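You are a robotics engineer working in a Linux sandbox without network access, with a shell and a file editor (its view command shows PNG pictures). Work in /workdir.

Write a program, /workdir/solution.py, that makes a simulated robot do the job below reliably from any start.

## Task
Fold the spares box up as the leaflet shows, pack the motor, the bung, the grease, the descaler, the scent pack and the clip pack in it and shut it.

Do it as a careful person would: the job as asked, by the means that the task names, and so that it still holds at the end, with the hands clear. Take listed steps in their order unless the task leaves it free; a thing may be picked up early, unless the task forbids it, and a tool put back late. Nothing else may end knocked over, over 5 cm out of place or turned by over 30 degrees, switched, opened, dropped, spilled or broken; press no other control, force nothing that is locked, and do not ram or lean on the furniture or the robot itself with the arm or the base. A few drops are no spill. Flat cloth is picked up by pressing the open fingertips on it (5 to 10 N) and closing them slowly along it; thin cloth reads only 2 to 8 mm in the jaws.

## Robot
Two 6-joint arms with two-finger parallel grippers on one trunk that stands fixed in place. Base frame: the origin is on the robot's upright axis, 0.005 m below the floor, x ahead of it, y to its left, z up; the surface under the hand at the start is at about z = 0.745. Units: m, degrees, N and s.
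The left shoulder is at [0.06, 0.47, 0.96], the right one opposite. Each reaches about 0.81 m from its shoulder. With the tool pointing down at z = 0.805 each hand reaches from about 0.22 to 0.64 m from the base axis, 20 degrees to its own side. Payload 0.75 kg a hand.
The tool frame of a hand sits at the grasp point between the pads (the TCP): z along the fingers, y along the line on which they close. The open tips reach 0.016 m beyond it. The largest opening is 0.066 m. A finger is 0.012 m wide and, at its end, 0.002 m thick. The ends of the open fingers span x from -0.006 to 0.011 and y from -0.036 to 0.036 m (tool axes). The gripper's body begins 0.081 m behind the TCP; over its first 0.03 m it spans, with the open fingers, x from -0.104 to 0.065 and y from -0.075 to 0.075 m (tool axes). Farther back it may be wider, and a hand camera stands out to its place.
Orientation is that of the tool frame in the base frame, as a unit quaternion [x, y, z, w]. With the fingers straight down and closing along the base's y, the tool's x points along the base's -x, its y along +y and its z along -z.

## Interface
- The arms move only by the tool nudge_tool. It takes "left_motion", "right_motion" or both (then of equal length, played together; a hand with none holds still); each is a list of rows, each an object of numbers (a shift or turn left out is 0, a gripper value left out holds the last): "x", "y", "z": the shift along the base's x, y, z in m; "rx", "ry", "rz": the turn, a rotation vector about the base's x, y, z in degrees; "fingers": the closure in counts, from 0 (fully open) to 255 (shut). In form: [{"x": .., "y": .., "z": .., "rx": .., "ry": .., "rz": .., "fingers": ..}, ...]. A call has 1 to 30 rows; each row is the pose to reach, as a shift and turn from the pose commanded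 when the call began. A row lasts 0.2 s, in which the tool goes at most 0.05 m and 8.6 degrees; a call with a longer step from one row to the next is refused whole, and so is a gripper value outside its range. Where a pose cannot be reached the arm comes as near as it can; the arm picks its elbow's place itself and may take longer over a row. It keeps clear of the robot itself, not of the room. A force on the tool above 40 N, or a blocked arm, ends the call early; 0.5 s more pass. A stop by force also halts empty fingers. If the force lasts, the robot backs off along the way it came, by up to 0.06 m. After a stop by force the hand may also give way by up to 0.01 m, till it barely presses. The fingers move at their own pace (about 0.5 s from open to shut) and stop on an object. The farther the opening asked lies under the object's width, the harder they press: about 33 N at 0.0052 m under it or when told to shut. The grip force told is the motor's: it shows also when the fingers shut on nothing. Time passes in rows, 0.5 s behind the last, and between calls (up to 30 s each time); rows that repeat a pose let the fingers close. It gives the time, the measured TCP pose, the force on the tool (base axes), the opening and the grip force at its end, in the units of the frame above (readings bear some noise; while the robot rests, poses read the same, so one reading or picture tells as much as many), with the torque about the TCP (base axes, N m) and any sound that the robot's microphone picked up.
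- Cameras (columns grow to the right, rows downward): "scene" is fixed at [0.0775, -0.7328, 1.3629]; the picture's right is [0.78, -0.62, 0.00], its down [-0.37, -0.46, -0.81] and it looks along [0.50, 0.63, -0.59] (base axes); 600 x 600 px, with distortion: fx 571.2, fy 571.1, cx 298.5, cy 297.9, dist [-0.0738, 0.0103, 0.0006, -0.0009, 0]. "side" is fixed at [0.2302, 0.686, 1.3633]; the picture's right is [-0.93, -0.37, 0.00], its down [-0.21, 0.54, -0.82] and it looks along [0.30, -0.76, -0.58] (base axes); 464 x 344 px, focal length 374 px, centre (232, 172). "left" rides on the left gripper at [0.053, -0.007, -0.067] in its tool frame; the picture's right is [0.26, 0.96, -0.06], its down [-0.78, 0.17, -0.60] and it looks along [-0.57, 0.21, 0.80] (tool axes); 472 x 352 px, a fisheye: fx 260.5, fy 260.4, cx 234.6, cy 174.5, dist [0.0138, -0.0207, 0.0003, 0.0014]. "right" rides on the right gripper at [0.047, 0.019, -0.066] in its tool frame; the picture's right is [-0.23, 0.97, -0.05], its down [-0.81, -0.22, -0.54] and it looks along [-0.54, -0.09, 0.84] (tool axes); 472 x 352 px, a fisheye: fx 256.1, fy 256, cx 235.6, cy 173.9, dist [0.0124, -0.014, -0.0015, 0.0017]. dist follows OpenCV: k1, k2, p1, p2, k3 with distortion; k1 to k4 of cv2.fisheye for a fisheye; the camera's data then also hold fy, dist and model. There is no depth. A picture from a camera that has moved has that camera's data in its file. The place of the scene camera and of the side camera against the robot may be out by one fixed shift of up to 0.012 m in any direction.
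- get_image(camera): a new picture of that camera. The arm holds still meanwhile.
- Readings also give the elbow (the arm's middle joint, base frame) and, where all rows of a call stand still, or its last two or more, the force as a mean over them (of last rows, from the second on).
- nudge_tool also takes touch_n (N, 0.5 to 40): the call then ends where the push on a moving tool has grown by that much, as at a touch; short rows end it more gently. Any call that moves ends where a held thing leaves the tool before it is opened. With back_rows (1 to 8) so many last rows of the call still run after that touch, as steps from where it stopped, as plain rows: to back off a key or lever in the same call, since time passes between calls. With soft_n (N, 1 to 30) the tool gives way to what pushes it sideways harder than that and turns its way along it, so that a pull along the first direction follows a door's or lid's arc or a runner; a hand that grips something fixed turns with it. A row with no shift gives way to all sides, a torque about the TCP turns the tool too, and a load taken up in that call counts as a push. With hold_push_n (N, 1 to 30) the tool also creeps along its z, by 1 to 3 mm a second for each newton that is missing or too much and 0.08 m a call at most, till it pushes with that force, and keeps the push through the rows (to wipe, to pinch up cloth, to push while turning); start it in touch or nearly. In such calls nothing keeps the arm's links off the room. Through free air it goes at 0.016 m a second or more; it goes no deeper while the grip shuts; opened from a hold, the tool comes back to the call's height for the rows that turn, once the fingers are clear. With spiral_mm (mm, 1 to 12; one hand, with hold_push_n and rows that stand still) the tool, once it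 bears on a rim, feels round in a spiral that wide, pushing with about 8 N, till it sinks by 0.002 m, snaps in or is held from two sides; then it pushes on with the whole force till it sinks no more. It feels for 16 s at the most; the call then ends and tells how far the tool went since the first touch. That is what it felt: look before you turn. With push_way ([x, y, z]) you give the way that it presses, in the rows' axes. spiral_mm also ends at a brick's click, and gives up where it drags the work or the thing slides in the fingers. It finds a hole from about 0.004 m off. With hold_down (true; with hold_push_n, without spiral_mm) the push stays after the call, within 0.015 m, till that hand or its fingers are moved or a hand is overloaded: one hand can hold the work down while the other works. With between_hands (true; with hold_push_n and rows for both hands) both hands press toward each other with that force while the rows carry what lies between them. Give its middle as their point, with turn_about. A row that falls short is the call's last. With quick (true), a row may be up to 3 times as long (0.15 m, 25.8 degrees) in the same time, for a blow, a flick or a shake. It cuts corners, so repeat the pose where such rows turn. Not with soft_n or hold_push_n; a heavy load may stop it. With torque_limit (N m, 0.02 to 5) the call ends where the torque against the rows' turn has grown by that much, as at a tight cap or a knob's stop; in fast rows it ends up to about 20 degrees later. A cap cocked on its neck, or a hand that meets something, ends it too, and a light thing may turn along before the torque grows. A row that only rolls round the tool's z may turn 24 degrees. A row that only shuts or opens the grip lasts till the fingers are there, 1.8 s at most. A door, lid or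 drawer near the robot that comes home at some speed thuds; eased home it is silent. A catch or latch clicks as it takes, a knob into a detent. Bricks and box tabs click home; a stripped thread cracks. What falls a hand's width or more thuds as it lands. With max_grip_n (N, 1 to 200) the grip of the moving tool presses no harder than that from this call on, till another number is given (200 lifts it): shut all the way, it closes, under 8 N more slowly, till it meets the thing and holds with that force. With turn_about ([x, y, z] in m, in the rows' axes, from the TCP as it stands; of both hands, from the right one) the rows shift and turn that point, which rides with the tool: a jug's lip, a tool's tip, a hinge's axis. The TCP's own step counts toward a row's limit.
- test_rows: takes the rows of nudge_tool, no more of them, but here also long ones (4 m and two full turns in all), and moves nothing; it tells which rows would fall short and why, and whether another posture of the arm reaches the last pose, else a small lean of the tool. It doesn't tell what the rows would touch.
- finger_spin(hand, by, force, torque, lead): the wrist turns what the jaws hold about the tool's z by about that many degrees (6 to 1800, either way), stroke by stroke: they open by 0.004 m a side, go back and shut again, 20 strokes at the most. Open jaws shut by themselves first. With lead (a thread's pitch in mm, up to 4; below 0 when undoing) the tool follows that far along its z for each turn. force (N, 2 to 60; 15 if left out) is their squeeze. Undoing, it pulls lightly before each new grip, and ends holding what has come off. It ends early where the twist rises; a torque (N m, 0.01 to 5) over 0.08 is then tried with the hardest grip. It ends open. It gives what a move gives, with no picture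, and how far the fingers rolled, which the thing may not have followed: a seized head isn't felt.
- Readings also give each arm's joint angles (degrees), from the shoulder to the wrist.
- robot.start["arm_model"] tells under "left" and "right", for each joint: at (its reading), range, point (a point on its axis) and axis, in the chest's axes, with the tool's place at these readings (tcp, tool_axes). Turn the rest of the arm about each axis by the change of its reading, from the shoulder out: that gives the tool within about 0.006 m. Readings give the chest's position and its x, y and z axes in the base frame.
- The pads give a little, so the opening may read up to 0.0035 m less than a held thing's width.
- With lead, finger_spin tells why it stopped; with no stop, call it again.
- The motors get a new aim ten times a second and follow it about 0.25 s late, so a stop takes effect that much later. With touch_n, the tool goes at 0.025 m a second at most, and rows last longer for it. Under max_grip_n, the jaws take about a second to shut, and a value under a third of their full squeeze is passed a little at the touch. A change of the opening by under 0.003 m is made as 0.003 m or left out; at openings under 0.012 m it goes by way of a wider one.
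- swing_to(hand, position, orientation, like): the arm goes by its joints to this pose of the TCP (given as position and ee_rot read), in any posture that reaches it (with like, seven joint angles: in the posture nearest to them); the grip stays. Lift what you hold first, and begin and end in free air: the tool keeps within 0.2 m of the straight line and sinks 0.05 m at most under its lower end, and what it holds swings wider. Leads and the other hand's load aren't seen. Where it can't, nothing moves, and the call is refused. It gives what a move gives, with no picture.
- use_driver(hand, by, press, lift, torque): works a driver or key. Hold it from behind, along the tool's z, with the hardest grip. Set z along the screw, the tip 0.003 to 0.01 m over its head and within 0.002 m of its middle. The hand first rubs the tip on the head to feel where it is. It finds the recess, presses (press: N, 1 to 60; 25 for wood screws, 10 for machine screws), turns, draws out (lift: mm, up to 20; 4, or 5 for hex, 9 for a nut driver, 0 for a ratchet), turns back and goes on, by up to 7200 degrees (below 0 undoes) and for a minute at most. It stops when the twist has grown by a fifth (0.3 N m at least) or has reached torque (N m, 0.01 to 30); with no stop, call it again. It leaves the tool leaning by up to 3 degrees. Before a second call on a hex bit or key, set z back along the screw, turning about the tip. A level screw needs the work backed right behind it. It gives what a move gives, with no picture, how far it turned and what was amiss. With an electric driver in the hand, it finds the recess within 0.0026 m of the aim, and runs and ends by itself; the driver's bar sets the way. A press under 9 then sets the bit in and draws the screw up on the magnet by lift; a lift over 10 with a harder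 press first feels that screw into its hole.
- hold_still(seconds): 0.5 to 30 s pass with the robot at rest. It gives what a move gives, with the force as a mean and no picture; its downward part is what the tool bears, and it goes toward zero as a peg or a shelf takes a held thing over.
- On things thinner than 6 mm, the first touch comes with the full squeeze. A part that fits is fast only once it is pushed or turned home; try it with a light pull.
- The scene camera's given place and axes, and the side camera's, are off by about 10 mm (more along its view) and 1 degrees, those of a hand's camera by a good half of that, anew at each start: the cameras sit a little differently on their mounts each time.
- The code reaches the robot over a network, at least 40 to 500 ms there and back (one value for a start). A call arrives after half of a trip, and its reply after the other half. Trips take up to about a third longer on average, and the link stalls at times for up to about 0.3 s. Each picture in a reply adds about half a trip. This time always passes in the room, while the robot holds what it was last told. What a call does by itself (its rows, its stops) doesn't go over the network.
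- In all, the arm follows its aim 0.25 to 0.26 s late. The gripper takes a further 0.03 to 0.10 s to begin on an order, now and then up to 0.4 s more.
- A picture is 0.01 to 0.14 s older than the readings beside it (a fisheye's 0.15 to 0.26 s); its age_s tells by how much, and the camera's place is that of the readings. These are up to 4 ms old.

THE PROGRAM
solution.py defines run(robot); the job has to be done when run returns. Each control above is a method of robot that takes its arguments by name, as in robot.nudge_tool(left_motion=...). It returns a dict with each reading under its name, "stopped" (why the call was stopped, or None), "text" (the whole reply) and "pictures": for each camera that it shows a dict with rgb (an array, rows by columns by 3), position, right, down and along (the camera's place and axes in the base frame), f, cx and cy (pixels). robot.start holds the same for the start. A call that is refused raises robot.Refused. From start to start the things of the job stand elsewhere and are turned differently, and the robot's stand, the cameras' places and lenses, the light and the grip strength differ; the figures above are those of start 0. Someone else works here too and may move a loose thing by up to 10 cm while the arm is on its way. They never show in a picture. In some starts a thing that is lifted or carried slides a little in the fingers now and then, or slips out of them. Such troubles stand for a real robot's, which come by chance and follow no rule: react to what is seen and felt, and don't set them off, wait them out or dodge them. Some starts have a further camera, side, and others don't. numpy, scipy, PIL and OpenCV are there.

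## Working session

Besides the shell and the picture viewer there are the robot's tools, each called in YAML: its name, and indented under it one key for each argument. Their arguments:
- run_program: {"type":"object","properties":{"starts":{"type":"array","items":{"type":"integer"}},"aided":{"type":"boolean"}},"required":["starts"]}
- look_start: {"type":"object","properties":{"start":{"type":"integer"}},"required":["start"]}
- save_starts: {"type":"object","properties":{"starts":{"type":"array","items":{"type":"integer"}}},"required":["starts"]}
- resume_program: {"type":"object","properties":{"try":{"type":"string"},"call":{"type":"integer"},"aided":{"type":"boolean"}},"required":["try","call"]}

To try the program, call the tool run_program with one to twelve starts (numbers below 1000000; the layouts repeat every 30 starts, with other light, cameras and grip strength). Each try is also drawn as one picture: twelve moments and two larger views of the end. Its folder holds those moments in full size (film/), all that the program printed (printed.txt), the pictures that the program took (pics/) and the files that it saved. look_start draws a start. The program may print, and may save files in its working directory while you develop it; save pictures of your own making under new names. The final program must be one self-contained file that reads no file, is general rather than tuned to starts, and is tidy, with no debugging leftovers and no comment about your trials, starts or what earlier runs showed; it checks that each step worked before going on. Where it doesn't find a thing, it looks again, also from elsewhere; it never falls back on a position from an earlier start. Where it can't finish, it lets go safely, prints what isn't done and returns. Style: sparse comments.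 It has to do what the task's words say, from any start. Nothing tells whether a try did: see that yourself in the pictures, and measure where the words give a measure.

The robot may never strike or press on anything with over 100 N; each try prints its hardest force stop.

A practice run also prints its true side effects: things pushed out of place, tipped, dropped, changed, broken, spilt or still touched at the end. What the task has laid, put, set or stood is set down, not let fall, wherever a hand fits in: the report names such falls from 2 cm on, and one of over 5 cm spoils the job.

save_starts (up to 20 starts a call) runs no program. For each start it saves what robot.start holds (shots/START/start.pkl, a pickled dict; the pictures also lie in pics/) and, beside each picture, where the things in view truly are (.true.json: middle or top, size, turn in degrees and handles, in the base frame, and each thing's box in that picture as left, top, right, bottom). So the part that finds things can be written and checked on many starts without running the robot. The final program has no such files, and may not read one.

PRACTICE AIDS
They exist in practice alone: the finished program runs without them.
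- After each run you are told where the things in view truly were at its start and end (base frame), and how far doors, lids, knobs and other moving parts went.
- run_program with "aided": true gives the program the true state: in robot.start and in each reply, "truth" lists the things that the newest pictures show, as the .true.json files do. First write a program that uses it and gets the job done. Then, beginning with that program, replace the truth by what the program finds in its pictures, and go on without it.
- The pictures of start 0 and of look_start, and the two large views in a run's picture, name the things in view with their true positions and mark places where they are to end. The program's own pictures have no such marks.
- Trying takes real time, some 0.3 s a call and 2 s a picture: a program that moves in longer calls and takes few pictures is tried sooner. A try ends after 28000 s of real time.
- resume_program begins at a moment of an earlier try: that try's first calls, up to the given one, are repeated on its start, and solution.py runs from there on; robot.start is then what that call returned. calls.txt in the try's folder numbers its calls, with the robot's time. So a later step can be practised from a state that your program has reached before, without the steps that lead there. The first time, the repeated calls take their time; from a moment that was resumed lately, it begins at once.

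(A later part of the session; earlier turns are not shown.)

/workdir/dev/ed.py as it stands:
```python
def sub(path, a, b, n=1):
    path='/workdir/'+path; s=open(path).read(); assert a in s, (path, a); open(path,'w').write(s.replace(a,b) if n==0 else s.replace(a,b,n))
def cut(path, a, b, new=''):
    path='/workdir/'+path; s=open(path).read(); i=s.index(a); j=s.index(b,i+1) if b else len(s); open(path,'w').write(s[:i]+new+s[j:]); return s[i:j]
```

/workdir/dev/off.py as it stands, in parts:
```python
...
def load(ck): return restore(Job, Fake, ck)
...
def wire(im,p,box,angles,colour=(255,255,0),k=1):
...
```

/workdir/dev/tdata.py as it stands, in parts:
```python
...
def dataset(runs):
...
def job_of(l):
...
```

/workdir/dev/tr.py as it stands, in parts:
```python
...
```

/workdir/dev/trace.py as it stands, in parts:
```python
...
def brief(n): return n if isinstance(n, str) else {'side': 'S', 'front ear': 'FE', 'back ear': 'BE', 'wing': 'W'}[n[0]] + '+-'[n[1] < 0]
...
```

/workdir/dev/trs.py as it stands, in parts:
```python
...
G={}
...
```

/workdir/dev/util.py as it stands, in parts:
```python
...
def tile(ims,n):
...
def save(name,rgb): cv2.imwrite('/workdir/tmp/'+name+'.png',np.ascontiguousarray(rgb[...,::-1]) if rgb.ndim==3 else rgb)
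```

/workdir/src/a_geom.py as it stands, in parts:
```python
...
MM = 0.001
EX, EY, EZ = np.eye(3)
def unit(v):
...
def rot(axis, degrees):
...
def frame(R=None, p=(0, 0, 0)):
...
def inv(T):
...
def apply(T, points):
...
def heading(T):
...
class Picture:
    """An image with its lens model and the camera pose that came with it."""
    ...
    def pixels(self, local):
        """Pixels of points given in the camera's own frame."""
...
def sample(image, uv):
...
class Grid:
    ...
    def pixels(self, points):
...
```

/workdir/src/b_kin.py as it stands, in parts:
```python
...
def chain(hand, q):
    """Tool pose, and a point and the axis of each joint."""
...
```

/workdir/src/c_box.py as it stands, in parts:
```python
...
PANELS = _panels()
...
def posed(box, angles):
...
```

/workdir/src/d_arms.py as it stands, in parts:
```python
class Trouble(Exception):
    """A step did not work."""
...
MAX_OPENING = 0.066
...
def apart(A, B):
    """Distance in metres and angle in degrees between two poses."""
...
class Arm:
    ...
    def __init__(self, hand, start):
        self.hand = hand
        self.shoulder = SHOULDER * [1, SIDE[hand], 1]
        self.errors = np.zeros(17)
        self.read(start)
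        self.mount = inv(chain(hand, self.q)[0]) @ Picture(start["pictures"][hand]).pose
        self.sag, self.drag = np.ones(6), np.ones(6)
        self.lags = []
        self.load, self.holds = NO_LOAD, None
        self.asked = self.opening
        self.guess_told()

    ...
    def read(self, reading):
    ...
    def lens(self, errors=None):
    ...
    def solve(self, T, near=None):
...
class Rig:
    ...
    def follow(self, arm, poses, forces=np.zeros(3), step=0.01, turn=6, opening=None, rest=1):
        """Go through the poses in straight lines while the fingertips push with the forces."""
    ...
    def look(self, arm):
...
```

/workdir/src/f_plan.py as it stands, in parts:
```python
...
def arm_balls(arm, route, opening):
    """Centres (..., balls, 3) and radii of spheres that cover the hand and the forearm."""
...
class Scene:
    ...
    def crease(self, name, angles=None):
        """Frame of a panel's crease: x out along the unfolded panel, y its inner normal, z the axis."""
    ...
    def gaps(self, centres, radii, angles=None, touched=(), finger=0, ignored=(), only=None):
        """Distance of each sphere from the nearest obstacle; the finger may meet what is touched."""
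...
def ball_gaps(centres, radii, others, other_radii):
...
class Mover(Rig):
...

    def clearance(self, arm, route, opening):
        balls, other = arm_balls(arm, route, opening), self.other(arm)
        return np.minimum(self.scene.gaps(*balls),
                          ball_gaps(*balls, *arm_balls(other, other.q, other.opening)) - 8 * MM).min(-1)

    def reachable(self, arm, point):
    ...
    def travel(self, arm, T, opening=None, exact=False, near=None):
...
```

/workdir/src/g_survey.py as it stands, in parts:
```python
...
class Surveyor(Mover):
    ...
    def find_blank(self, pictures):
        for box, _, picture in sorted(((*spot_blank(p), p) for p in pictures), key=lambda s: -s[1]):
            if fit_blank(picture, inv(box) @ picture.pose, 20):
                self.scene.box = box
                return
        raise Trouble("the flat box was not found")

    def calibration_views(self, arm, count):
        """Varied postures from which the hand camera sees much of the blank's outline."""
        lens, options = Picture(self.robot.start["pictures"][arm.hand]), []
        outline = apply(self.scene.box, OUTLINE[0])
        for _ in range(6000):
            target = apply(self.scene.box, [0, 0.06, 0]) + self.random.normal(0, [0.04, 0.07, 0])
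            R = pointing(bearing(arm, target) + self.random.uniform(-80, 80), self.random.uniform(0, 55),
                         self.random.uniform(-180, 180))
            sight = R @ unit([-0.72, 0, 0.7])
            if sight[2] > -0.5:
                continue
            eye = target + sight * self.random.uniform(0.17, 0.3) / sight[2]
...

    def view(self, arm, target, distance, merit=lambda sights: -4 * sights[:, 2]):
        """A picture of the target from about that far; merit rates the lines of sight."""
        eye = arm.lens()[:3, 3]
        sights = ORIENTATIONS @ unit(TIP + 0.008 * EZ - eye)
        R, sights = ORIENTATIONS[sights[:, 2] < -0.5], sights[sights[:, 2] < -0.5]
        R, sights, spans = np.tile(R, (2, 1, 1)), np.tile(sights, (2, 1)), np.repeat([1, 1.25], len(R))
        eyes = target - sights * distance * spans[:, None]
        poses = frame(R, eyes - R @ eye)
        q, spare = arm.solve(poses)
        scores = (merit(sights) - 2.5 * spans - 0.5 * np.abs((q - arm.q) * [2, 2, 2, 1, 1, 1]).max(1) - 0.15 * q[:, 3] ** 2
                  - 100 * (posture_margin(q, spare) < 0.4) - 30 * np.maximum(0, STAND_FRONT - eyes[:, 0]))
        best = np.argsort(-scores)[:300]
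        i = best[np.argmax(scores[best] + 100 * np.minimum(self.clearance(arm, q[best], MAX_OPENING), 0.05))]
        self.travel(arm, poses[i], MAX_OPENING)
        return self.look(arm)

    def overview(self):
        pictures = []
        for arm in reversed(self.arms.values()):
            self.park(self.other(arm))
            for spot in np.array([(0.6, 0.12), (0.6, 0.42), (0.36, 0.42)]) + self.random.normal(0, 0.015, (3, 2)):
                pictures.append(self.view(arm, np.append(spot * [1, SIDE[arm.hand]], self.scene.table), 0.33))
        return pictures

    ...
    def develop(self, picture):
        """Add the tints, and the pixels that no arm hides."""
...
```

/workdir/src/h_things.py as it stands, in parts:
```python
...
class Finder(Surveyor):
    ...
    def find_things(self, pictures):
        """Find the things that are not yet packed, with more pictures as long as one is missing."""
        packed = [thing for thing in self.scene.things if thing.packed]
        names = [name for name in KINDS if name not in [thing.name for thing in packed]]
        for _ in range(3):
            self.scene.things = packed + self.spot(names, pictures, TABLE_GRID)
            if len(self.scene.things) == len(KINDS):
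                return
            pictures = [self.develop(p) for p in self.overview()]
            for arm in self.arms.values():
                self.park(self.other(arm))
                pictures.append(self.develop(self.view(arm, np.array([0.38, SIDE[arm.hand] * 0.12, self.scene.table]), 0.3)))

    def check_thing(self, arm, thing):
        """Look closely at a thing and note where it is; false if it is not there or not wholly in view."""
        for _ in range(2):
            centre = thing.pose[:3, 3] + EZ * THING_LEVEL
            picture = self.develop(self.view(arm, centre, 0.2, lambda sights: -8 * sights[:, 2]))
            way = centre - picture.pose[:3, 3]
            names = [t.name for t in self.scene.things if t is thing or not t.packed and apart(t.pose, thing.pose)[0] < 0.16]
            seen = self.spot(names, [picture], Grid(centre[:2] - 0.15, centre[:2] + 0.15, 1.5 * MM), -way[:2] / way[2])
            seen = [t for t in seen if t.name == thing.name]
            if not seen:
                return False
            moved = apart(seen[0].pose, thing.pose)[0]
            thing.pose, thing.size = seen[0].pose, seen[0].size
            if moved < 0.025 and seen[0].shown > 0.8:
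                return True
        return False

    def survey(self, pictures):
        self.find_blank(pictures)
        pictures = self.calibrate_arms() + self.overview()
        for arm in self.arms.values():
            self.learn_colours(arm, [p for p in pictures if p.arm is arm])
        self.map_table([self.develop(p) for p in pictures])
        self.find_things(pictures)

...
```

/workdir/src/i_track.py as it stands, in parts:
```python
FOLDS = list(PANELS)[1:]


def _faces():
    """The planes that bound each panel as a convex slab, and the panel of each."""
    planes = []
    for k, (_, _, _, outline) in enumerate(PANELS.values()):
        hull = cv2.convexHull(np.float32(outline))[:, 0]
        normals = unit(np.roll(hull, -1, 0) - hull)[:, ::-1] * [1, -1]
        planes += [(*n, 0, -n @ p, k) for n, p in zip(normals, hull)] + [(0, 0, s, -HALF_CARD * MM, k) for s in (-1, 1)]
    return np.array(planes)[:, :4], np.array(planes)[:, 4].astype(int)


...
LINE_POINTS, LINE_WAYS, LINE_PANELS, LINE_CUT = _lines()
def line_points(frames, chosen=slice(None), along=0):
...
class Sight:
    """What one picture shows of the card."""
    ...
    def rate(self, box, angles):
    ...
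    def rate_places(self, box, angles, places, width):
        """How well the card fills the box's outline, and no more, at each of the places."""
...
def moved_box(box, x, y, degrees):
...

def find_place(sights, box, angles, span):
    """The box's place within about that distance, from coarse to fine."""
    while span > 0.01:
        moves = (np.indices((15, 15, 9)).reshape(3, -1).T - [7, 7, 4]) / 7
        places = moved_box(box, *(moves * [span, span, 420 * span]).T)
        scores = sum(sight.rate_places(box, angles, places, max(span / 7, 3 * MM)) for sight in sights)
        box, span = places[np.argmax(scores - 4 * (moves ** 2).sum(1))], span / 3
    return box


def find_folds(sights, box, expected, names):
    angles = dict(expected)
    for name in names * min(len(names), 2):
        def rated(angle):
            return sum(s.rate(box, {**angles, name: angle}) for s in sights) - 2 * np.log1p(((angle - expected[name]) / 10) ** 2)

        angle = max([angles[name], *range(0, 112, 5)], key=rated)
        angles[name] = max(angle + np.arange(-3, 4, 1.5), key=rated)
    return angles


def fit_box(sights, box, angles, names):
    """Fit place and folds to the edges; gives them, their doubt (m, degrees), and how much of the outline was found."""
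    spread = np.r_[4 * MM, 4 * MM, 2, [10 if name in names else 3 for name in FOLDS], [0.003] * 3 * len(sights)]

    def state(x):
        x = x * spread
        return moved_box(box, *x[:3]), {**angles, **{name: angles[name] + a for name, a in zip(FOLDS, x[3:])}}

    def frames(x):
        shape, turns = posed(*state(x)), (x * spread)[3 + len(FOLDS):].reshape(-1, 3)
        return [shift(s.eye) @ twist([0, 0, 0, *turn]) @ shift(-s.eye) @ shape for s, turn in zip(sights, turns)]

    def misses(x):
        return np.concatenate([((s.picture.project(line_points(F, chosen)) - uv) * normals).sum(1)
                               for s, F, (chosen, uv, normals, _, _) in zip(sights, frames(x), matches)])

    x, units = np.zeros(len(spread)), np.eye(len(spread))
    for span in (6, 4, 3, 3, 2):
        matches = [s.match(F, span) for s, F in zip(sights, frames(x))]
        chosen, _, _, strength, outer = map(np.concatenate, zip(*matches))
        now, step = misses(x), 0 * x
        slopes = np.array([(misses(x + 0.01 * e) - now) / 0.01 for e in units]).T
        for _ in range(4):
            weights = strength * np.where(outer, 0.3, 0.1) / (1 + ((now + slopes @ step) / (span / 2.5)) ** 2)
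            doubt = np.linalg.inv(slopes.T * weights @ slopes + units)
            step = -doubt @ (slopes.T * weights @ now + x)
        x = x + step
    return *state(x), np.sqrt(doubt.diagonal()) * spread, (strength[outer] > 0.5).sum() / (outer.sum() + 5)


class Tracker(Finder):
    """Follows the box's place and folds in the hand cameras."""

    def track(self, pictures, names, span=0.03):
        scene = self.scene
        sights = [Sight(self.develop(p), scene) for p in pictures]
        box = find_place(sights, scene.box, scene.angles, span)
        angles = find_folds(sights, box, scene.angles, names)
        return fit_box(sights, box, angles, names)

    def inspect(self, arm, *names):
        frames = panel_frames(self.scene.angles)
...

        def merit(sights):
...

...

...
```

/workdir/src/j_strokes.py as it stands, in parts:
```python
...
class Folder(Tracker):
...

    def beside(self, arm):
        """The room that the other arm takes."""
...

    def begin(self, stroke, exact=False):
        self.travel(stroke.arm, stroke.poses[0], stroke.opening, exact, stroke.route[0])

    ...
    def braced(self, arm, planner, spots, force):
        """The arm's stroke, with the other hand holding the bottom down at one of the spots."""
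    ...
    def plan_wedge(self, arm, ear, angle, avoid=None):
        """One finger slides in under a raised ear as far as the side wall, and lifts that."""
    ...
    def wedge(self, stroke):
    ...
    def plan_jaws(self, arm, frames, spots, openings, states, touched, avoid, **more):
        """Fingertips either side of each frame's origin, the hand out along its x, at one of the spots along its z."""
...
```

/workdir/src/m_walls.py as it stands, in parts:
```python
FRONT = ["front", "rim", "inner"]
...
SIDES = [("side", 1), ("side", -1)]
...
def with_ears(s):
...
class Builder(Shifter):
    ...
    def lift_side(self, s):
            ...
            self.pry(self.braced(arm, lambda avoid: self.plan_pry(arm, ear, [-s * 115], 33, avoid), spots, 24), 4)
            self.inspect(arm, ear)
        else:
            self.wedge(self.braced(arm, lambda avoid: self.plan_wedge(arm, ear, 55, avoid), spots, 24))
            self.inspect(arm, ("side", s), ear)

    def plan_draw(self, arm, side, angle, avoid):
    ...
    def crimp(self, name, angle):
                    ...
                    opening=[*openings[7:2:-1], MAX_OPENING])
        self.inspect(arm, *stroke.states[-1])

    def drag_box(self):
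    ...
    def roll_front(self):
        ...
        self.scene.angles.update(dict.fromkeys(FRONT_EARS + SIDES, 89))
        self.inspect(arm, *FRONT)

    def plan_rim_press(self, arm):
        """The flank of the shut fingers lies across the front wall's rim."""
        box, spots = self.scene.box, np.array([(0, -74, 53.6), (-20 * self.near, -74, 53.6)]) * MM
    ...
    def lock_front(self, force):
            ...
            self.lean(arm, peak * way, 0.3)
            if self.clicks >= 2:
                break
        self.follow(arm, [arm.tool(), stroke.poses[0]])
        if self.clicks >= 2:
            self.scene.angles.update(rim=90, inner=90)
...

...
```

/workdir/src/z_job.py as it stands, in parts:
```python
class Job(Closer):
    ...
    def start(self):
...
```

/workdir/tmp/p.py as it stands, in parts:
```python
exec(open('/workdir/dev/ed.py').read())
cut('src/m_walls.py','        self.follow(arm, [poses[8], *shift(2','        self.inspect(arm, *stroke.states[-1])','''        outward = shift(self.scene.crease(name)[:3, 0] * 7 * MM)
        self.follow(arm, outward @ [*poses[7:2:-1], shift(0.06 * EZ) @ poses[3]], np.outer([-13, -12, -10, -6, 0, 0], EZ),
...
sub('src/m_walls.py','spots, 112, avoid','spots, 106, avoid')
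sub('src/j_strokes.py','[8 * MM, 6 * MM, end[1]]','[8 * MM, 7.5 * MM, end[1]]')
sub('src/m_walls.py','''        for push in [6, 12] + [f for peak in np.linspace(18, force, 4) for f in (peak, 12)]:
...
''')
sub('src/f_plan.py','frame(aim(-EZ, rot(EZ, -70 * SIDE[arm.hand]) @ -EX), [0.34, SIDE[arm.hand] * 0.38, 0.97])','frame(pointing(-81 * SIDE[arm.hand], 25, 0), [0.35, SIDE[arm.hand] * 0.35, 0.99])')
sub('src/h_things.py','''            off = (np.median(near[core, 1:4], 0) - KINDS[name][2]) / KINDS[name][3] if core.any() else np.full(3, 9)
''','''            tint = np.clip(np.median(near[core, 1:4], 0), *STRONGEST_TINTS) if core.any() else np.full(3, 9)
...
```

```bash
cd /workdir && time OMP_NUM_THREADS=1 OPENBLAS_NUM_THREADS=1 python3 dev/tr.py 1
```

```text
inspect 236 t0.3 pose 50/90/max [0.7 0.7 0.3] [2.2 2.7 0.8] [30.8 38.3  6.9] fit [45. 65. 95.]
confirm 111 t0.1 pose 50/90/max [0.5 0.8 0.2] [1.3 2.1 0.5] [2.2 3.1 0.8] fit [81. 92. 96.]
FE n62 b-0.3 [ 0.7  1.8 34.6]; S n129 b0.8 [ 0.8  8.  37. ]; BE n4 b-0.8 [0.8 1.  1. ]; front n20 b1.4 [ 1.6 11.9 19.1]; rim n10 b10.0 [10.9 21.9 22. ]; inner n11 b-0.2 [ 9.8 43.2 54.7]; back n7 b0.9 [0.9 1.8 2.3]; W n4 b1.2 [1.2 1.7 1.7]; flap n2 b-7.3 [ 7.3 12.8 14.1]; lid n4 b-0.9 [0.9 1.2 1.2];
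054__5 172 i [1.1 0.  0. ] f0.95 BE- 0>0(-19)d3.0
054__5 204 i [-0.3 -0.2 -0.2] f0.93 FE- 10>11(-16)d2.5
054__5 234 i [23.6 28.1  1.5] f0.50 *S+ 85>83(54)d1.2
054__5 243 i [30.8 29.2  0.8] f0.47 *S+ 91>95(58)d1.0
054__5 273 i [29.1  2.7 -0.3] f0.54 *S+ 95>96(61)d1.1
054__5 282 i [29.3  3.3 -0.6] f0.56 *S+ 95>97(61)d1.1
054_14 142 i [-11.7 -15.4   6.9] f0.45 *FE- 13>35(0)d1.9 *S- 28>30(0)d1.6
054_14 193 i [-20.1   2.2  -0.1] f0.65 *S- 91>86(59)d1.6
054_14 210 i [-21.5  -0.5  -0.1] f0.57 *S- 95>92(63)d1.1
054_14 219 i [-4.  -0.  -3.2] f0.77 FE- 14>10(-2)d1.4 *S- 95>86(80)d0.9
054_14 258 i [15.1  1.9 -0.4] f0.54 *S+ 85>76(57)d1.0
054_14 267 i [26.   2.4  0.1] f0.56 *S+ 91>92(62)d1.1
055_21 193 i [ 2.1 -0.2 -0.2] f0.92 FE+ 20>19(8)d3.0
055_21 202 i [ 1.   0.1 -0.2] f0.92 FE+ 8>8(-2)d3.0
055_21 212 i [-0.7  0.9 -0.1] f0.94 FE- 15>14(2)d2.0
055_21 312 i [1.2 0.5 0.8] f0.88 FE+ 89>90(78)d1.0
055_21 328 i [ 1.1  3.2 -0.2] f0.93 FE+ 89>92(78)d0.9
055_21 368 i [ 1.3 -4.8  0.1] f0.93 *front 50>31(23)d1.1
055_21 376 i [  2.9 -12.4   0.5] f0.79 *front 50>42(23)d1.4
055_21 384 i [ 1.4 -8.2 -0.3] f0.85 *front 50>37(23)d1.4
055__7 210 i [-2.7  3.8  0.3] f0.90
055__7 225 i [-12.2   6.1  -1.9] f0.78 *S- 84>74(61)d1.1
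057__7 255 i [-7.6  3.3 -1. ] f0.83 *S- 86>71(62)d0.9
057__7 264 i [-6.5  2.9 -1. ] f0.82 *S- 86>76(69)d0.8
057__7 287 i [-7.2  3.1 -1.2] f0.82 *S- 86>77(70)d0.8
060__0 207 i [-1.5  2.  -0. ] f0.93 BE- -0>1(-11)d1.6
060__0 249 i [0.  0.1 0.3] f0.95 FE+ 8>8(-2)d3.0
060__2 202 i [-0.1  0.1 -0.4] f0.93 FE- -1>-2(-11)d2.0 BE- 0>1(-12)d1.7
060__2 364 i [ 5.9 38.3 -4.5] f0.52
060__2 369 c [-0.1  0.8 -0.3] f0.96 BE- 90>90(70)d2.7
060__2 377 i [-0.  -0.8  0.2] f0.91 BE- 90>90(70)d1.5
060__2 392 i [-10.3   1.6  -2.6] f0.62 *S- 86>106(87)d1.1
060__2 397 c [-0.4  0.4 -0.5] f0.96 BE- 95>94(70)d2.7
060__2 405 i [ 0.5 -0.9 -0.3] f0.91 BE- 95>93(70)d1.6
060__2 418 i [-5.1  6.8 -3.9] f0.56 *S- 86>94(87)d0.9
060__2 423 c [-0.1  1.   0.1] f0.96 BE- 95>94(70)d2.8
060__2 431 i [-0.8  0.2  0. ] f0.91 BE- 95>94(70)d1.7
060__2 446 i [-5.5  6.4 -3.8] f0.56 *S- 86>95(87)d0.9
060__2 451 c [-0.4  0.8 -0.8] f0.96 BE- 95>94(70)d2.8
060__2 459 i [-0.3 -0.5  0. ] f0.91 BE- 95>94(70)d1.6
062_11 210 i [2.7 0.6 0.1] f0.93 *S+ 28>11(0)d2.3 *FE+ 29>32(62)d4.5
063_16 547 i [ 0.  -1.7 -0.2] f0.96 *front 90>101(89)d0.6
065_16 827 i [-0.2  0.  -0.1] f0.95 *flap 89>75(89)d7.4
real	0m55.402s
user	1m34.114s
sys	0m2.361s
```

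```bash
cd /workdir && python3 - <<'E'
exec(open('dev/ed.py').read())
cut('src/i_track.py','def find_folds','def fit_box','''def surprise(angles, expected):
    return sum(2 * np.log1p(((angles[name] - expected[name]) / 10) ** 2) for name in FOLDS)


def find_folds(sights, box, guess, expected, names):
    angles = dict(guess)
    for name in names * min(len(names), 2):
        def rated(angle):
            trial = {**angles, name: angle}
            return sum(s.rate(box, trial) for s in sights) - surprise(trial, expected)

        angle = max([angles[name], *range(-20 * (angles[PANELS[name][0]] > 45), 112, 5)], key=rated)
        angles[name] = max(angle + np.arange(-3, 4, 1.5), key=rated)
    return angles


''')
cut('src/i_track.py','class Tracker','    def inspect','''def read_box(sights, box, expected, names, span):
    """The best fit, whether the box has moved or not, and whether the named folds have stayed or sprung back."""
    fits = []
    for share in (1, 0.65, 0.3, 0) if names else (1,):
        guess = {**expected, **{name: share * expected[name] for name in names}}
        for place in box, find_place(sights, box, guess, span):
            angles = find_folds(sights, place, guess, expected, names)
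            fit = fit_box(sights, place, angles, names)
            fits.append((sum(s.rate(*fit[:2]) for s in sights) - surprise(fit[1], expected), fit))
    return max(fits, key=lambda f: f[0])[1]


class Tracker(Finder):
    """Follows the box's place and folds in the hand cameras."""

    def track(self, pictures, names, span=0.03):
        scene = self.scene
        sights = [Sight(self.develop(p), scene) for p in pictures]
        return read_box(sights, scene.box, scene.angles, names, span)

''')
E
time OMP_NUM_THREADS=1 OPENBLAS_NUM_THREADS=1 python3 dev/tr.py 1
```

```text
inspect 236 t2.3 pose 50/90/max [0.6 0.6 0.3] [1.6 1.7 0.7] [19.1 15.4  6.9] fit [23. 88. 95.]
confirm 111 t0.2 pose 50/90/max [0.5 0.8 0.2] [1.3 2.  0.5] [2.2 3.1 0.8] fit [81. 92. 96.]
FE n62 b-0.3 [ 0.7  1.7 34.6]; S n129 b0.5 [ 0.8  1.6 30. ]; BE n4 b-0.5 [0.5 1.1 1.1]; front n20 b0.4 [0.5 1.9 3.5]; rim n10 b16.7 [16.7 25.1 25.5]; inner n11 b-8.8 [10.7 19.4 22.1]; back n7 b0.8 [0.8 1.8 2.3]; W n4 b1.2 [1.2 1.7 1.7]; flap n2 b-15.4 [15.4 27.4 30.4]; lid n4 b-1.0 [1.  1.2 1.2];
054__5 172 i [1.1 0.  0.1] f0.95 BE- 0>0(-19)d3.0
054__5 204 i [-0.3 -0.2 -0.2] f0.93 FE- 10>11(-16)d2.5
054_14 142 i [-11.7 -15.4   6.9] f0.45 *S- 28>30(0)d1.6 *FE- 13>35(0)d1.9
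054_14 219 i [ 1.7 -1.6 -0.4] f0.85 FE- 14>13(-2)d1.9
055_21 193 i [ 1.5 -0.5 -0.2] f0.92 FE+ 20>19(8)d3.0
055_21 202 i [ 1.   0.1 -0.2] f0.92 FE+ 8>8(-2)d3.0
055_21 212 i [-3.3  2.5 -0.5] f0.93 FE- 15>13(2)d1.5
055_21 312 i [ 1.  -0.7  0.7] f0.96 FE+ 89>91(78)d1.0
055_21 328 i [ 1.1  1.8 -0.2] f0.93 FE+ 89>93(78)d1.0
060__0 207 i [-1.5  2.  -0. ] f0.93 BE- -0>1(-11)d1.6
060__0 249 i [0.  0.1 0.3] f0.95 FE+ 8>8(-2)d3.0
060__2 202 i [-1.7  2.2 -0.6] f0.90 BE- 0>1(-12)d1.7
060__2 364 i [-19.1  -1.4  -4.5] f0.23 *S- 80>108(86)d1.7
060__2 369 c [-0.1  0.8 -0.3] f0.96 BE- 90>90(70)d2.7
060__2 377 i [-0.1 -1.2  0.2] f0.91 BE- 90>90(70)d1.6
060__2 392 i [-10.3   1.6  -2.6] f0.62 *S- 86>106(87)d1.1
060__2 397 c [-0.4  0.4 -0.5] f0.96 BE- 95>94(70)d2.7
060__2 405 i [ 0.5 -0.9 -0.3] f0.91 BE- 95>93(70)d1.6
060__2 418 i [-9.4 -1.7 -3. ] f0.63 *S- 86>100(87)d1.2
060__2 423 c [-0.1  1.   0.1] f0.96 BE- 95>94(70)d2.8
060__2 431 i [-0.8 -0.4 -0. ] f0.90 BE- 95>95(70)d1.6
060__2 446 i [-8.6 -2.2 -2.8] f0.63 *S- 86>99(87)d1.0
060__2 451 c [-0.4  0.8 -0.8] f0.96 BE- 95>94(70)d2.8
060__2 459 i [-0.3 -0.5  0. ] f0.91 BE- 95>94(70)d1.6
065_16 827 i [-0.2  1.5 -0. ] f0.96 *flap 89>59(89)d1.3
real	5m32.871s
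user	9m21.047s
sys	0m3.622s
```

```bash
cd /workdir && cat > dev/tv.py <<'E'
exec(open('/workdir/dev/tdata.py').read())
R={(r['run'],r['n']):r for r in _pk.load(open('/workdir/tmp/tr.pkl','rb'))}
ims=[]
for a in sys.argv[1:]:
    run,ns=a.split(':')
    for l in dataset([run]):
        if str(l['n']) in ns.split(','):
            r=R[run,l['n']]; p=l['picture']
            ims+=[p.rgb.copy(),wire(p.rgb.copy(),p,l['box'],l['angles'],(0,255,255)),wire(p.rgb.copy(),p,r['box'],r['angles'])]
            print(l['n'],[brief(n) for n in l['names']],*['%s %.0f>%.0f(%.0f)'%(brief(n),r['prior'][n],r['angles'][n],l['angles'][n]) for n in FOLDS if max(abs(r['prior'][n]-l['angles'][n]),abs(r['angles'][n]-l['angles'][n]))>5], (inv(l['box'])@l['scene'].box)[:2,3]/MM)
save('a',tile(ims,3))
E
python3 dev/tv.py 054_start14:142 060_start2:364,392
python3 - <<'E'
exec(open('/workdir/dev/tdata.py').read())
for r in _pk.load(open('/workdir/tmp/tr.pkl','rb')):
    if 'rim' in r['names']: print(r['run'],r['n'],*['%.0f>%.0f(%.0f)'%(r['prior'][n],r['angles'][n],r['true'][n]) for n in FRONT],'f%.2f'%r['fit'])
E
```

```text
142 ['S-', 'FE-'] S- 28>30(0) FE- 13>35(0) [ -4.9 -23.7]
364 ['BE-', 'S-'] S- 80>108(86) BE- 90>73(90) [-3.9 15.1]
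392 ['BE-', 'S-'] S- 86>106(87) BE- 95>67(95) [-4.3 18.3]
055_start21 296 90>52(52) 80>46(57) 100>60(47) f0.96
055_start21 312 90>22(90) 80>71(57) 100>33(47) f0.96
055_start21 328 90>24(23) 80>47(80) 100>58(47) f0.93
060_start0 385 90>91(90) 80>104(79) 100>91(100) f0.96
060_start0 403 90>88(90) 90>106(81) 90>89(98) f0.93
062_start16 500 90>53(52) 80>59(56) 100>50(53) f0.96
062_start16 560 90>52(52) 80>58(39) 100>45(63) f0.96
062_start16 577 90>54(52) 80>54(34) 100>46(66) f0.97
062_start16 596 90>54(52) 80>56(34) 100>44(66) f0.96
063_start16 532 90>90(90) 80>74(77) 100>104(102) f0.94
063_start16 547 90>90(89) 90>88(90) 90>89(89) f0.97
```

View /workdir/tmp/a.png

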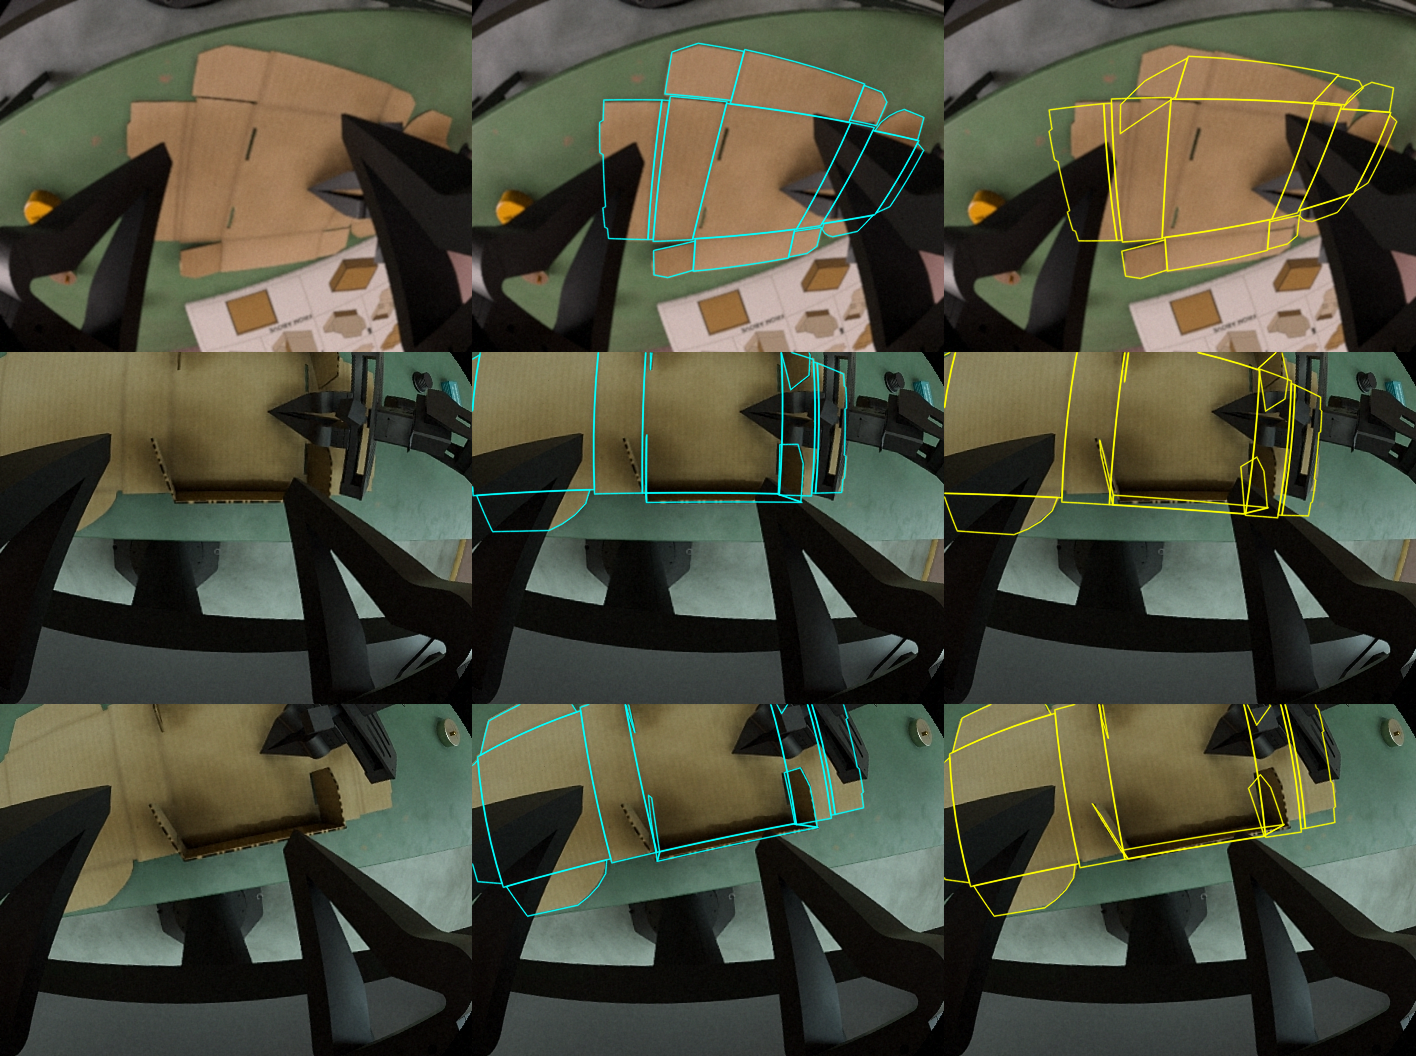

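```bash
cd /workdir && cat > dev/th.py <<'E'
exec(open('/workdir/dev/tdata.py').read())
ims=[]
for a in sys.argv[1:]:
    run,ns=a.split(':')
    for l in dataset([run]):
        if str(l['n']) in ns.split(','):
            job=job_of(l); sc=job.scene; s=Sight(job.develop(l['picture']),sc); names=tuple(l['names'])
            ims+=[np.uint8(np.dstack([s.votes*127+128]*3))]
            print(l['n'],'true rate %.0f'%s.rate(l['box'],l['angles']), s.rate_places(l['box'],l['angles'],l['box'][None],0.004))
            for share in (1,.65,.3,0):
                guess={**sc.angles,**{n:share*sc.angles[n] for n in names}}
                P=find_place([s],sc.box,guess,0.03); D=inv(l['box'])@P
                print('  ',share,D[:2,3]/MM,'%.1f'%heading(D),s.rate_places(P,guess,P[None],0.004),'%.0f'%s.rate(P,guess))
save('a',tile(ims,3))
E
python3 dev/th.py 054_start14:142 060_start2:364,392
```

```text
142 true rate 1113 [200.7]
   1 [-14.9 -17.1] 8.8 [-23.2] 744
   0.65 [ 17.3 -30.6] 14.2 [-13.2] 709
   0.3 [ -4.9 -36.5] 8.8 [-26.9] 697
   0 [ 18.5 -34.8] 14.2 [-22.9] 716
364 true rate 1011 [45.8]
   1 [ 8.7 39.4] -3.8 [14.6] 939
   0.65 [28.1 26.9] -3.8 [12.1] 925
   0.3 [39.  37.9] -3.8 [5.2] 917
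   0 [-23.3  -2.6] -5.6 [1.5] 732
392 true rate 1095 [81.7]
   1 [-16.9   4. ] -4.8 [11.1] 928
   0.65 [-16.9   4. ] -4.8 [9.7] 855
   0.3 [-16.9   4. ] -4.8 [8.7] 798
   0 [-16.9   4. ] -4.8 [13.] 803
```

View /workdir/tmp/a.png

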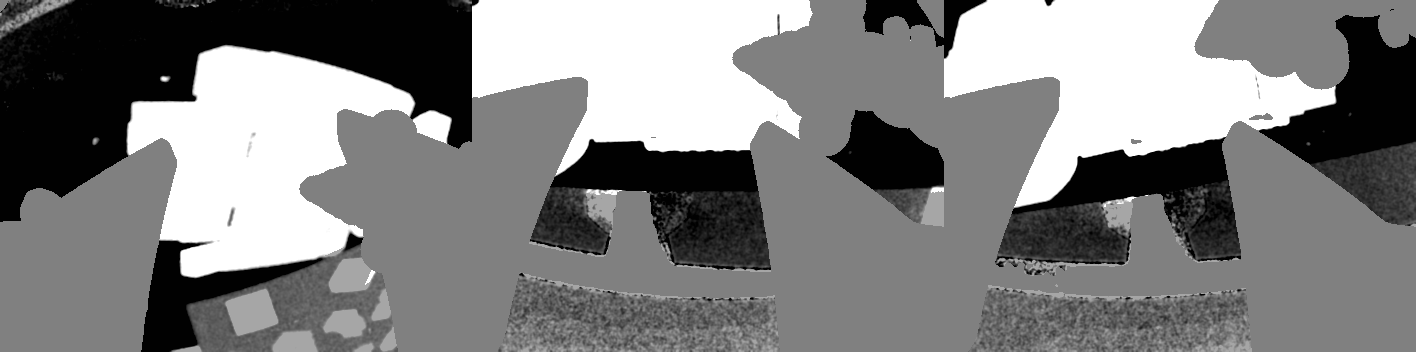

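```bash
cd /workdir && tail -22 runs/060_start2/printed.txt | cut -c1-150; echo; cat runs/062_start16/printed.txt | cut -c1-130 | head -50
```

```text
#280 crease_ear FE- 154 R-0.3 [410 17 -7] S-=85
#291 crease_ear FE- 164 R-0.3 [409 18 -8] S-=69 FE-=94 BE-=-8
#302 turn_ear BE+ R-0.8 L-0.1 [410 17 -8] BE+=62(-0)
#317 crease_ear BE+ 164 L-1.5 [410 17 -8] BE+=92
#326 turn_ear BE- L-0.2 [410 17 -8] S-=81 BE-=62(-8)
#334 drag_box  L-0.0 [403 -6 0] BE-=70 FE+=84
#348 crease_ear BE- 164 R-0.9 L-0.3 [410 -21 11] S-=86 BE-=90(70)
#364 drag_box  R-0.0 [402 2 -1] BE-=70
#377 crease_ear BE- 172 R-0.9 L-0.1 [409 -16 11] BE-=95(70)
#392 drag_box  R-0.0 [402 1 -1] BE-=70
#405 crease_ear BE- 172 R-0.9 L-0.1 [410 -16 11] BE-=95(70)
#418 drag_box  R-0.0 [404 2 -1] BE-=70
#431 crease_ear BE- 172 R-0.9 L-0.1 [412 -15 11] BE-=95(70)
#446 drag_box  R-0.0 [403 -0 -1] BE-=70
end call 459 sim 1141.0
  File "solution.py", line 2467, in go
    try: job.work()
  File "solution.py", line 2309, in work
    raise Trouble("it did not work after several tries")
devstate.Trouble: it did not work after several tries

real time 994

#0 start  [349 79 -12]
#64 set_aside grease L-0.0 [349 79 -12]
#80 set_aside clip pack R-0.0 [349 79 -12]
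#95 set_aside descaler R-0.0 [349 79 -12]
#113 set_aside bung R-0.0 [349 79 -12]
#131 push_blank  L-0.2 [380 -27 -6]
#153 push_blank  R-0.1 [386 -0 -4]
#169 push_blank  R-0.2 [402 -0 0]
#183 lift_side 1 L-0.8 R-0.0 [403 1 1] FE+=14
#209 lift_side 1 R-1.0 [403 1 1] S+=20 FE+=9
#222 lift_side -1 R-0.0 [403 2 1] FE-=13(0)
#233 lift_side -1 R-0.5 [403 2 1] S-=20 FE-=7
#244 draw_side S- L-0.8 R-0.0 [404 2 1] S-=55
#266 crimp S- 156 L-0.6 [408 2 1] S-=79 FE-=-1
#283 crimp S- 156 L-0.7 [410 3 1] S-=85 FE-=-8 BE-=-10
#297 draw_side S+ L-0.8 R-1.3 [410 3 1] S+=60
#318 crimp S+ 156 L-1.2 [406 4 1] S+=76
#336 crimp S+ 156 L-0.7 [402 8 1] S+=81 FE+=-0
#349 crimp S+ 156 L-0.5 [399 10 1]
#362 turn_ear FE+ L-0.7 R-0.1 [399 10 1] FE+=52
#380 crease_ear FE+ 154 R-0.5 [399 10 1] S+=77 FE+=85
#391 turn_ear FE- R-0.1 [399 10 1] S-=82 FE-=52
#399 crease_ear FE- 154 R-0.3 [399 10 1] S-=80 FE-=85
#411 turn_ear BE+ R-0.9 L-0.1 [399 10 1] S+=80 BE+=58(0)
#431 crease_ear BE+ 164 L-0.3 [399 10 1] S+=76 BE+=91
#440 turn_ear BE- L-0.2 [399 10 1] BE-=58(-10)
#448 crease_ear BE- 164 L-0.2 [399 10 1] BE-=90(-10)
#461 raise_front  L-0.5 R-0.8 [402 12 3] front=40 S-=88 BE-=92
#482 roll_front  R-0.5 [399 11 2] front=52 rim=56 inner=53 S+=89(76)
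#500 roll_front  R-0.4 [399 11 2]
rolling the front wall over: stopped in row 20 (right hand): the force on the tool passed its limit at 44 N (the readings are from
#513 roll_front  L-0.4 R-0.2 [399 11 2] ERR[-5 -6 1] rim=56(39) inner=53(57)
rolling the front wall over: stopped in row 21 (right hand): the force on the tool passed its limit at 44 N (the readings are from
#535 roll_front  L-0.4 R-0.2 [396 21 1] rim=39 inner=63
#560 roll_front  R-0.5 [397 23 2] rim=34 FE+=89(85)
#577 roll_front  R-0.6 [392 21 2] inner=66
#596 roll_front  R-0.6 [392 12 2] rim=24 back=7 FE+=86
#613 roll_front  R-0.3 [393 14 1]
end call 630 sim 1319.3
  File "solution.py", line 2524, in go
    try: job.work()
  File "solution.py", line 2360, in work
    raise Trouble("it did not work after several tries")
devstate.Trouble: it did not work after several tries

real time 1252
```

```bash
cd /workdir && python3 - <<'E'
import pickle,glob
for f in sorted(glob.glob('runs/0[3-6]*/log.pkl')):
    try: L=pickle.load(open(f,'rb'))
    except Exception as e: continue
    h=[(i,r.get('heard')) for i,(n,k,r) in enumerate(L) if r.get('heard')]
    if h: print(f[5:-8],str(h)[:420])
E
python3 - <<'E'
exec(open('/workdir/dev/ed.py').read())
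cut('src/i_track.py','def find_place','def surprise','''def find_place(sights, box, angles, span):
    """The box's place within about that distance, from coarse to fine."""
    moves = np.indices((13, 13, 13)).reshape(3, -1).T / 6 - 1
    while span > 0.01:
        places = moved_box(box, *(moves * [span, span, 450 * span]).T)
        scores = sum(sight.rate_places(box, angles, places, max(span / 6, 3 * MM)) for sight in sights)
        box, span = places[np.argmax(scores - 4 * (moves ** 2).sum(1))], span / 3
    return box


''')
sub('src/i_track.py','sum(2 * np.log1p','sum(3 * np.log1p')
cut('src/i_track.py','def read_box','class Tracker','''def read_box(sights, box, expected, names, span):
    """The best fit, whether the box has moved or not, and whether the named folds have stayed or sprung back."""
    fits = []
    for share in (1, 0.65, 0.3, 0) if names else (1,):
        guess = {**expected, **{name: share * expected[name] for name in names}}
        for place in [box] * (share > 0.5) + [find_place(sights, box, guess, span)]:
            fit = fit_box(sights, place, find_folds(sights, place, guess, expected, names), names)
            fits.append((sum(s.rate(*fit[:2]) for s in sights) - surprise(fit[1], expected), fit))
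    return max(fits, key=lambda f: f[0])[1]


''')
sub('src/i_track.py','span=0.03','span=0.04')
E
time OMP_NUM_THREADS=1 OPENBLAS_NUM_THREADS=1 python3 dev/tr.py 1 | grep -v "c \[\|f0.9[0-9] [A-Z]"
```

```text
034_start21 [(5, 'click, click')]
036_start21 [(7, 'click, click')]
039_start21 [(8, 'click, click')]
060_start0 [(397, 'click, click')]
063_start16 [(41, 'click, click')]
inspect 236 t1.9 pose 50/90/max [0.6 0.6 0.2] [1.4 1.5 0.6] [3.3 3.7 1.1] fit [73. 91. 95.]
confirm 111 t0.2 pose 50/90/max [0.5 0.8 0.2] [1.4 2.2 0.5] [2.3 3.1 0.8] fit [81. 92. 96.]
FE n62 b-0.3 [0.6 1.8 3.1]; S n129 b0.5 [0.7 1.5 3.9]; BE n4 b-0.6 [0.6 1.  1. ]; front n20 b0.3 [0.7 2.3 6.5]; rim n10 b18.6 [18.6 26.1 31.5]; inner n11 b-8.8 [10.7 20.4 21. ]; back n7 b0.6 [0.6 1.9 2.5]; W n4 b1.2 [1.2 1.6 1.7]; flap n2 b-0.7 [0.7 0.8 0.8]; lid n4 b-0.8 [0.8 1.1 1.2];
054_14 219 i [ 1.7 -1.6 -0.4] f0.85 FE- 14>13(-2)d1.9
062_16 596 i [ 0.1  0.6 -0.2] f0.96 *front 90>46(52)d2.7
real	4m38.873s
user	7m48.100s
sys	0m4.726s
```

```bash
cd /workdir && cp -r src src_old3 && python3 - <<'E'
exec(open('/workdir/dev/ed.py').read())
T='src/i_track.py'
sub(T,'FOLDS = list(PANELS)[1:]','FOLDS = [name for name in PANELS if name not in ("bottom", "rim")]')
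sub(T,'    for name in names * min(len(names), 2):','    for name in filter(FOLDS.count, names * min(len(names), 2)):')
sub(T,'gives them, their doubt (m, degrees), and how much','gives them, and how much')
sub(T,'[10 if name in names else 3 for name in FOLDS]','[10 if name in names else 3 * bool(angles[name]) for name in FOLDS],\n                  ')
sub(T,'''FOLDS],
                  , [0.003]''','''FOLDS],
                   [0.003]''')
sub(T,'''            doubt = np.linalg.inv(slopes.T * weights @ slopes + units)
            step = -doubt @ (slopes.T * weights @ now + x)
''','''            step = -np.linalg.solve(slopes.T * weights @ slopes + units, slopes.T * weights @ now + x)
''')
sub(T,'np.sqrt(doubt.diagonal()) * spread, ','')
cut(T,'    def track(',None,'''    def view_box(self, arm, names, taken):
        """A sight of the whole box that runs along the named panels and is unlike those already taken."""
        scene, named = self.scene, [k for k, name in enumerate(PANELS) if name in names or not names]
        frames = posed(scene.box, scene.angles)
        points = line_points(frames)
        wanted = [part[np.linspace(0, len(part) - 1, 40, dtype=int)] for part in (points[LINE_CUT], points[np.isin(LINE_PANELS, named)])]
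        target = 0.6 * wanted[1].mean(0) + 0.4 * scene.box[:3, 3]

        def merit(ways):
            slant = bool(names) * ((ways @ frames[named, :3, 2].T) ** 2).mean(1)
            return -5 * ways[:, 2] - 4 * slant - sum(20 * np.maximum(ways @ unit(target - s.eye), 0.85) for s in taken)

        return Sight(self.develop(self.view(arm, target, 0.24 + 0.02 * len(taken), merit, np.vstack(wanted))), scene)

    def inspect(self, arm, *names, span=0.04):
        """Note the box's place and the named folds, with further looks as long as its outline is not well found."""
        scene, sights = self.scene, []
        for enough in (0.88, 0.8, 0.65):
            sights.append(self.view_box(arm, names, sights))
            box, angles, found = read_box(sights, scene.box, scene.angles, names, span)
            if found > enough:
                scene.box = box
                return scene.angles.update(angles)
            span = WIDE_SEARCH
        raise Trouble("the box was not made out")

    def confirm(self, arm):
        scene = self.scene
        box, _, found = read_box([Sight(self.develop(self.look(arm)), scene)], scene.box, scene.angles, (), WIDE_SEARCH)
        if found > 0.7 and apart(box, scene.box)[0] > 0.01:
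            scene.box = box
            raise Trouble("the box is not where it was")
''')
sub(T,'\n\n\ndef _faces','\nWIDE_SEARCH = 0.11\n\n\ndef _faces')

G='src/g_survey.py'
sub(G,'''    def view(self, arm, target, distance, merit=lambda sights: -4 * sights[:, 2]):
        """A picture of the target from about that far; merit rates the lines of sight."""
''','''    def shown(self, arm, poses, points):
        """For each tool pose, the share of the points that neither the fingers nor the other arm hide."""
        lenses = poses @ arm.lens()
        clear = sample(np.float32(arm.clear), arm.camera.pixels(apply(inv(lenses), points)))
        lines = points + np.multiply.outer([0.1, 0.25, 0.4, 0.6], lenses[:, None, :3, 3] - points)
        return (clear * (ball_gaps(lines, 0.01, *self.beside(arm)) > 0).all(0)).mean(1)

    def view(self, arm, target, distance, merit=lambda sights: -4 * sights[:, 2], wanted=None):
        """A picture of the target and the wanted points from about that far; merit rates the lines of sight."""
''')
sub(G,'''        best = np.argsort(-scores)[:300]
        i = best[np.argmax(scores[best] + 100 * np.minimum(self.clearance(arm, q[best], MAX_OPENING), 0.05))]
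        self.travel(arm, poses[i], MAX_OPENING)
''','''        best = np.argsort(-scores)[:500]
        scores = scores[best] + 100 * np.minimum(self.clearance(arm, q[best], MAX_OPENING), 0.05)
        if wanted is not None:
            scores += 5 * self.shown(arm, poses[best], wanted)
        self.travel(arm, poses[best[scores.argmax()]], MAX_OPENING)
''')
sub(G,'''        lens, options = Picture(self.robot.start["pictures"][arm.hand]), []
''','''        lens, options = arm.camera, []
''')
sub(G,'''                self.scene.box = box
                return
        raise Trouble("the flat box was not found")
''','''                self.scene.box = box
                return True
        return False
''')
sub(G,'''    def overview(self):
        pictures = []
''','''    def overview(self, thorough=False):
        pictures, spots = [], [(0.6, 0.12), (0.6, 0.42), (0.36, 0.42)] + [(0.38, 0.12)] * thorough
''')
sub(G,'for spot in np.array([(0.6, 0.12), (0.6, 0.42), (0.36, 0.42)]) + self.random.normal(0, 0.015, (3, 2)):','for spot in self.random.normal(spots, 0.015):')
H='src/h_things.py'
cut(H,'            pictures = [self.develop(p) for p in self.overview()]\n','\n    def check_thing','            pictures = [self.develop(p) for p in self.overview(thorough=True)]\n')
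sub(H,'''        self.find_blank(pictures)
''','''        if not self.find_blank(pictures) and not self.find_blank(self.overview(thorough=True)):
            raise Trouble("the flat box was not found")
''')
sub('src/d_arms.py','''        self.mount = inv(chain(hand, self.q)[0]) @ Picture(start["pictures"][hand]).pose
''','''        self.camera = Picture(start["pictures"][hand])
        self.mount = inv(chain(hand, self.q)[0]) @ self.camera.pose
''')
b=cut('src/j_strokes.py','    def beside(self','    def begin')
sub('src/f_plan.py','''    def clearance(self, arm, route, opening):
        balls, other = arm_balls(arm, route, opening), self.other(arm)
        return np.minimum(self.scene.gaps(*balls),
                          ball_gaps(*balls, *arm_balls(other, other.q, other.opening)) - 8 * MM).min(-1)
''',b+'''    def clearance(self, arm, route, opening):
        balls = arm_balls(arm, route, opening)
        return np.minimum(self.scene.gaps(*balls), ball_gaps(*balls, *self.beside(arm)) - 8 * MM).min(-1)
''')
sub('src/m_walls.py','        self.inspect(arm, *stroke.states[-1])\n','        self.inspect(arm, *(with_ears(name[1]) if name in SIDES else stroke.states[-1]))\n')
sub('src/m_walls.py','''        if self.clicks >= 2:
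            self.scene.angles.update(rim=90, inner=90)
        self.inspect(arm, *FRONT)
''','''        self.inspect(arm, *FRONT)
        if self.clicks >= 2:
            self.scene.angles.update(dict.fromkeys(FRONT, 90))
''')
sub('src/m_walls.py','''            self.inspect(arm, ear)
        else:
            self.wedge(self.braced(arm, lambda avoid: self.plan_wedge(arm, ear, 55, avoid), spots, 24))
            self.inspect(arm, ("side", s), ear)
''','''        elif self.scene.angles[ear] < 26:
            self.wedge(self.braced(arm, lambda avoid: self.plan_wedge(arm, ear, 55, avoid), spots, 24))
        else:
            stroke = self.braced(arm, lambda avoid: self.plan_smoothing(arm, ear, avoid), spots, 24)
            self.begin(stroke)
            self.follow(arm, stroke.poses[1:], step=0.005)
            self.scene.angles[ear] = 18
        self.inspect(arm, ("side", s), ear)

    def plan_smoothing(self, arm, ear, avoid):
        """The shut fingertips stroke down an ear that stands too steeply to lift its side wall."""
        tips = np.array([(-20, 70, 0), (-20, 28, 0), (18, 20, 0)] + [(36, 2, 0)] * 6 + [(36, 50, 0)]) * MM
        states = [{}] * 3 + [{ear: 0}] * 7
        return self.plan_jaws(arm, self.scene.crease(ear) @ frame(rot(EZ, 80), tips), [-ear[1] * 115], [0] * len(tips), states,
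                              ["table", *PANELS], avoid, name=ear)
''')
E
grep -n "spread = np.r_" -A2 src/i_track.py; grep -n "FRONT_EARS = " src/m_walls.py
```

```text
138:    spread = np.r_[4 * MM, 4 * MM, 2, [10 if name in names else 3 * bool(angles[name]) for name in FOLDS],
139-                   [0.003] * 3 * len(sights)]
140-
4:FRONT_EARS = [("front ear", 1), ("front ear", -1)]
```

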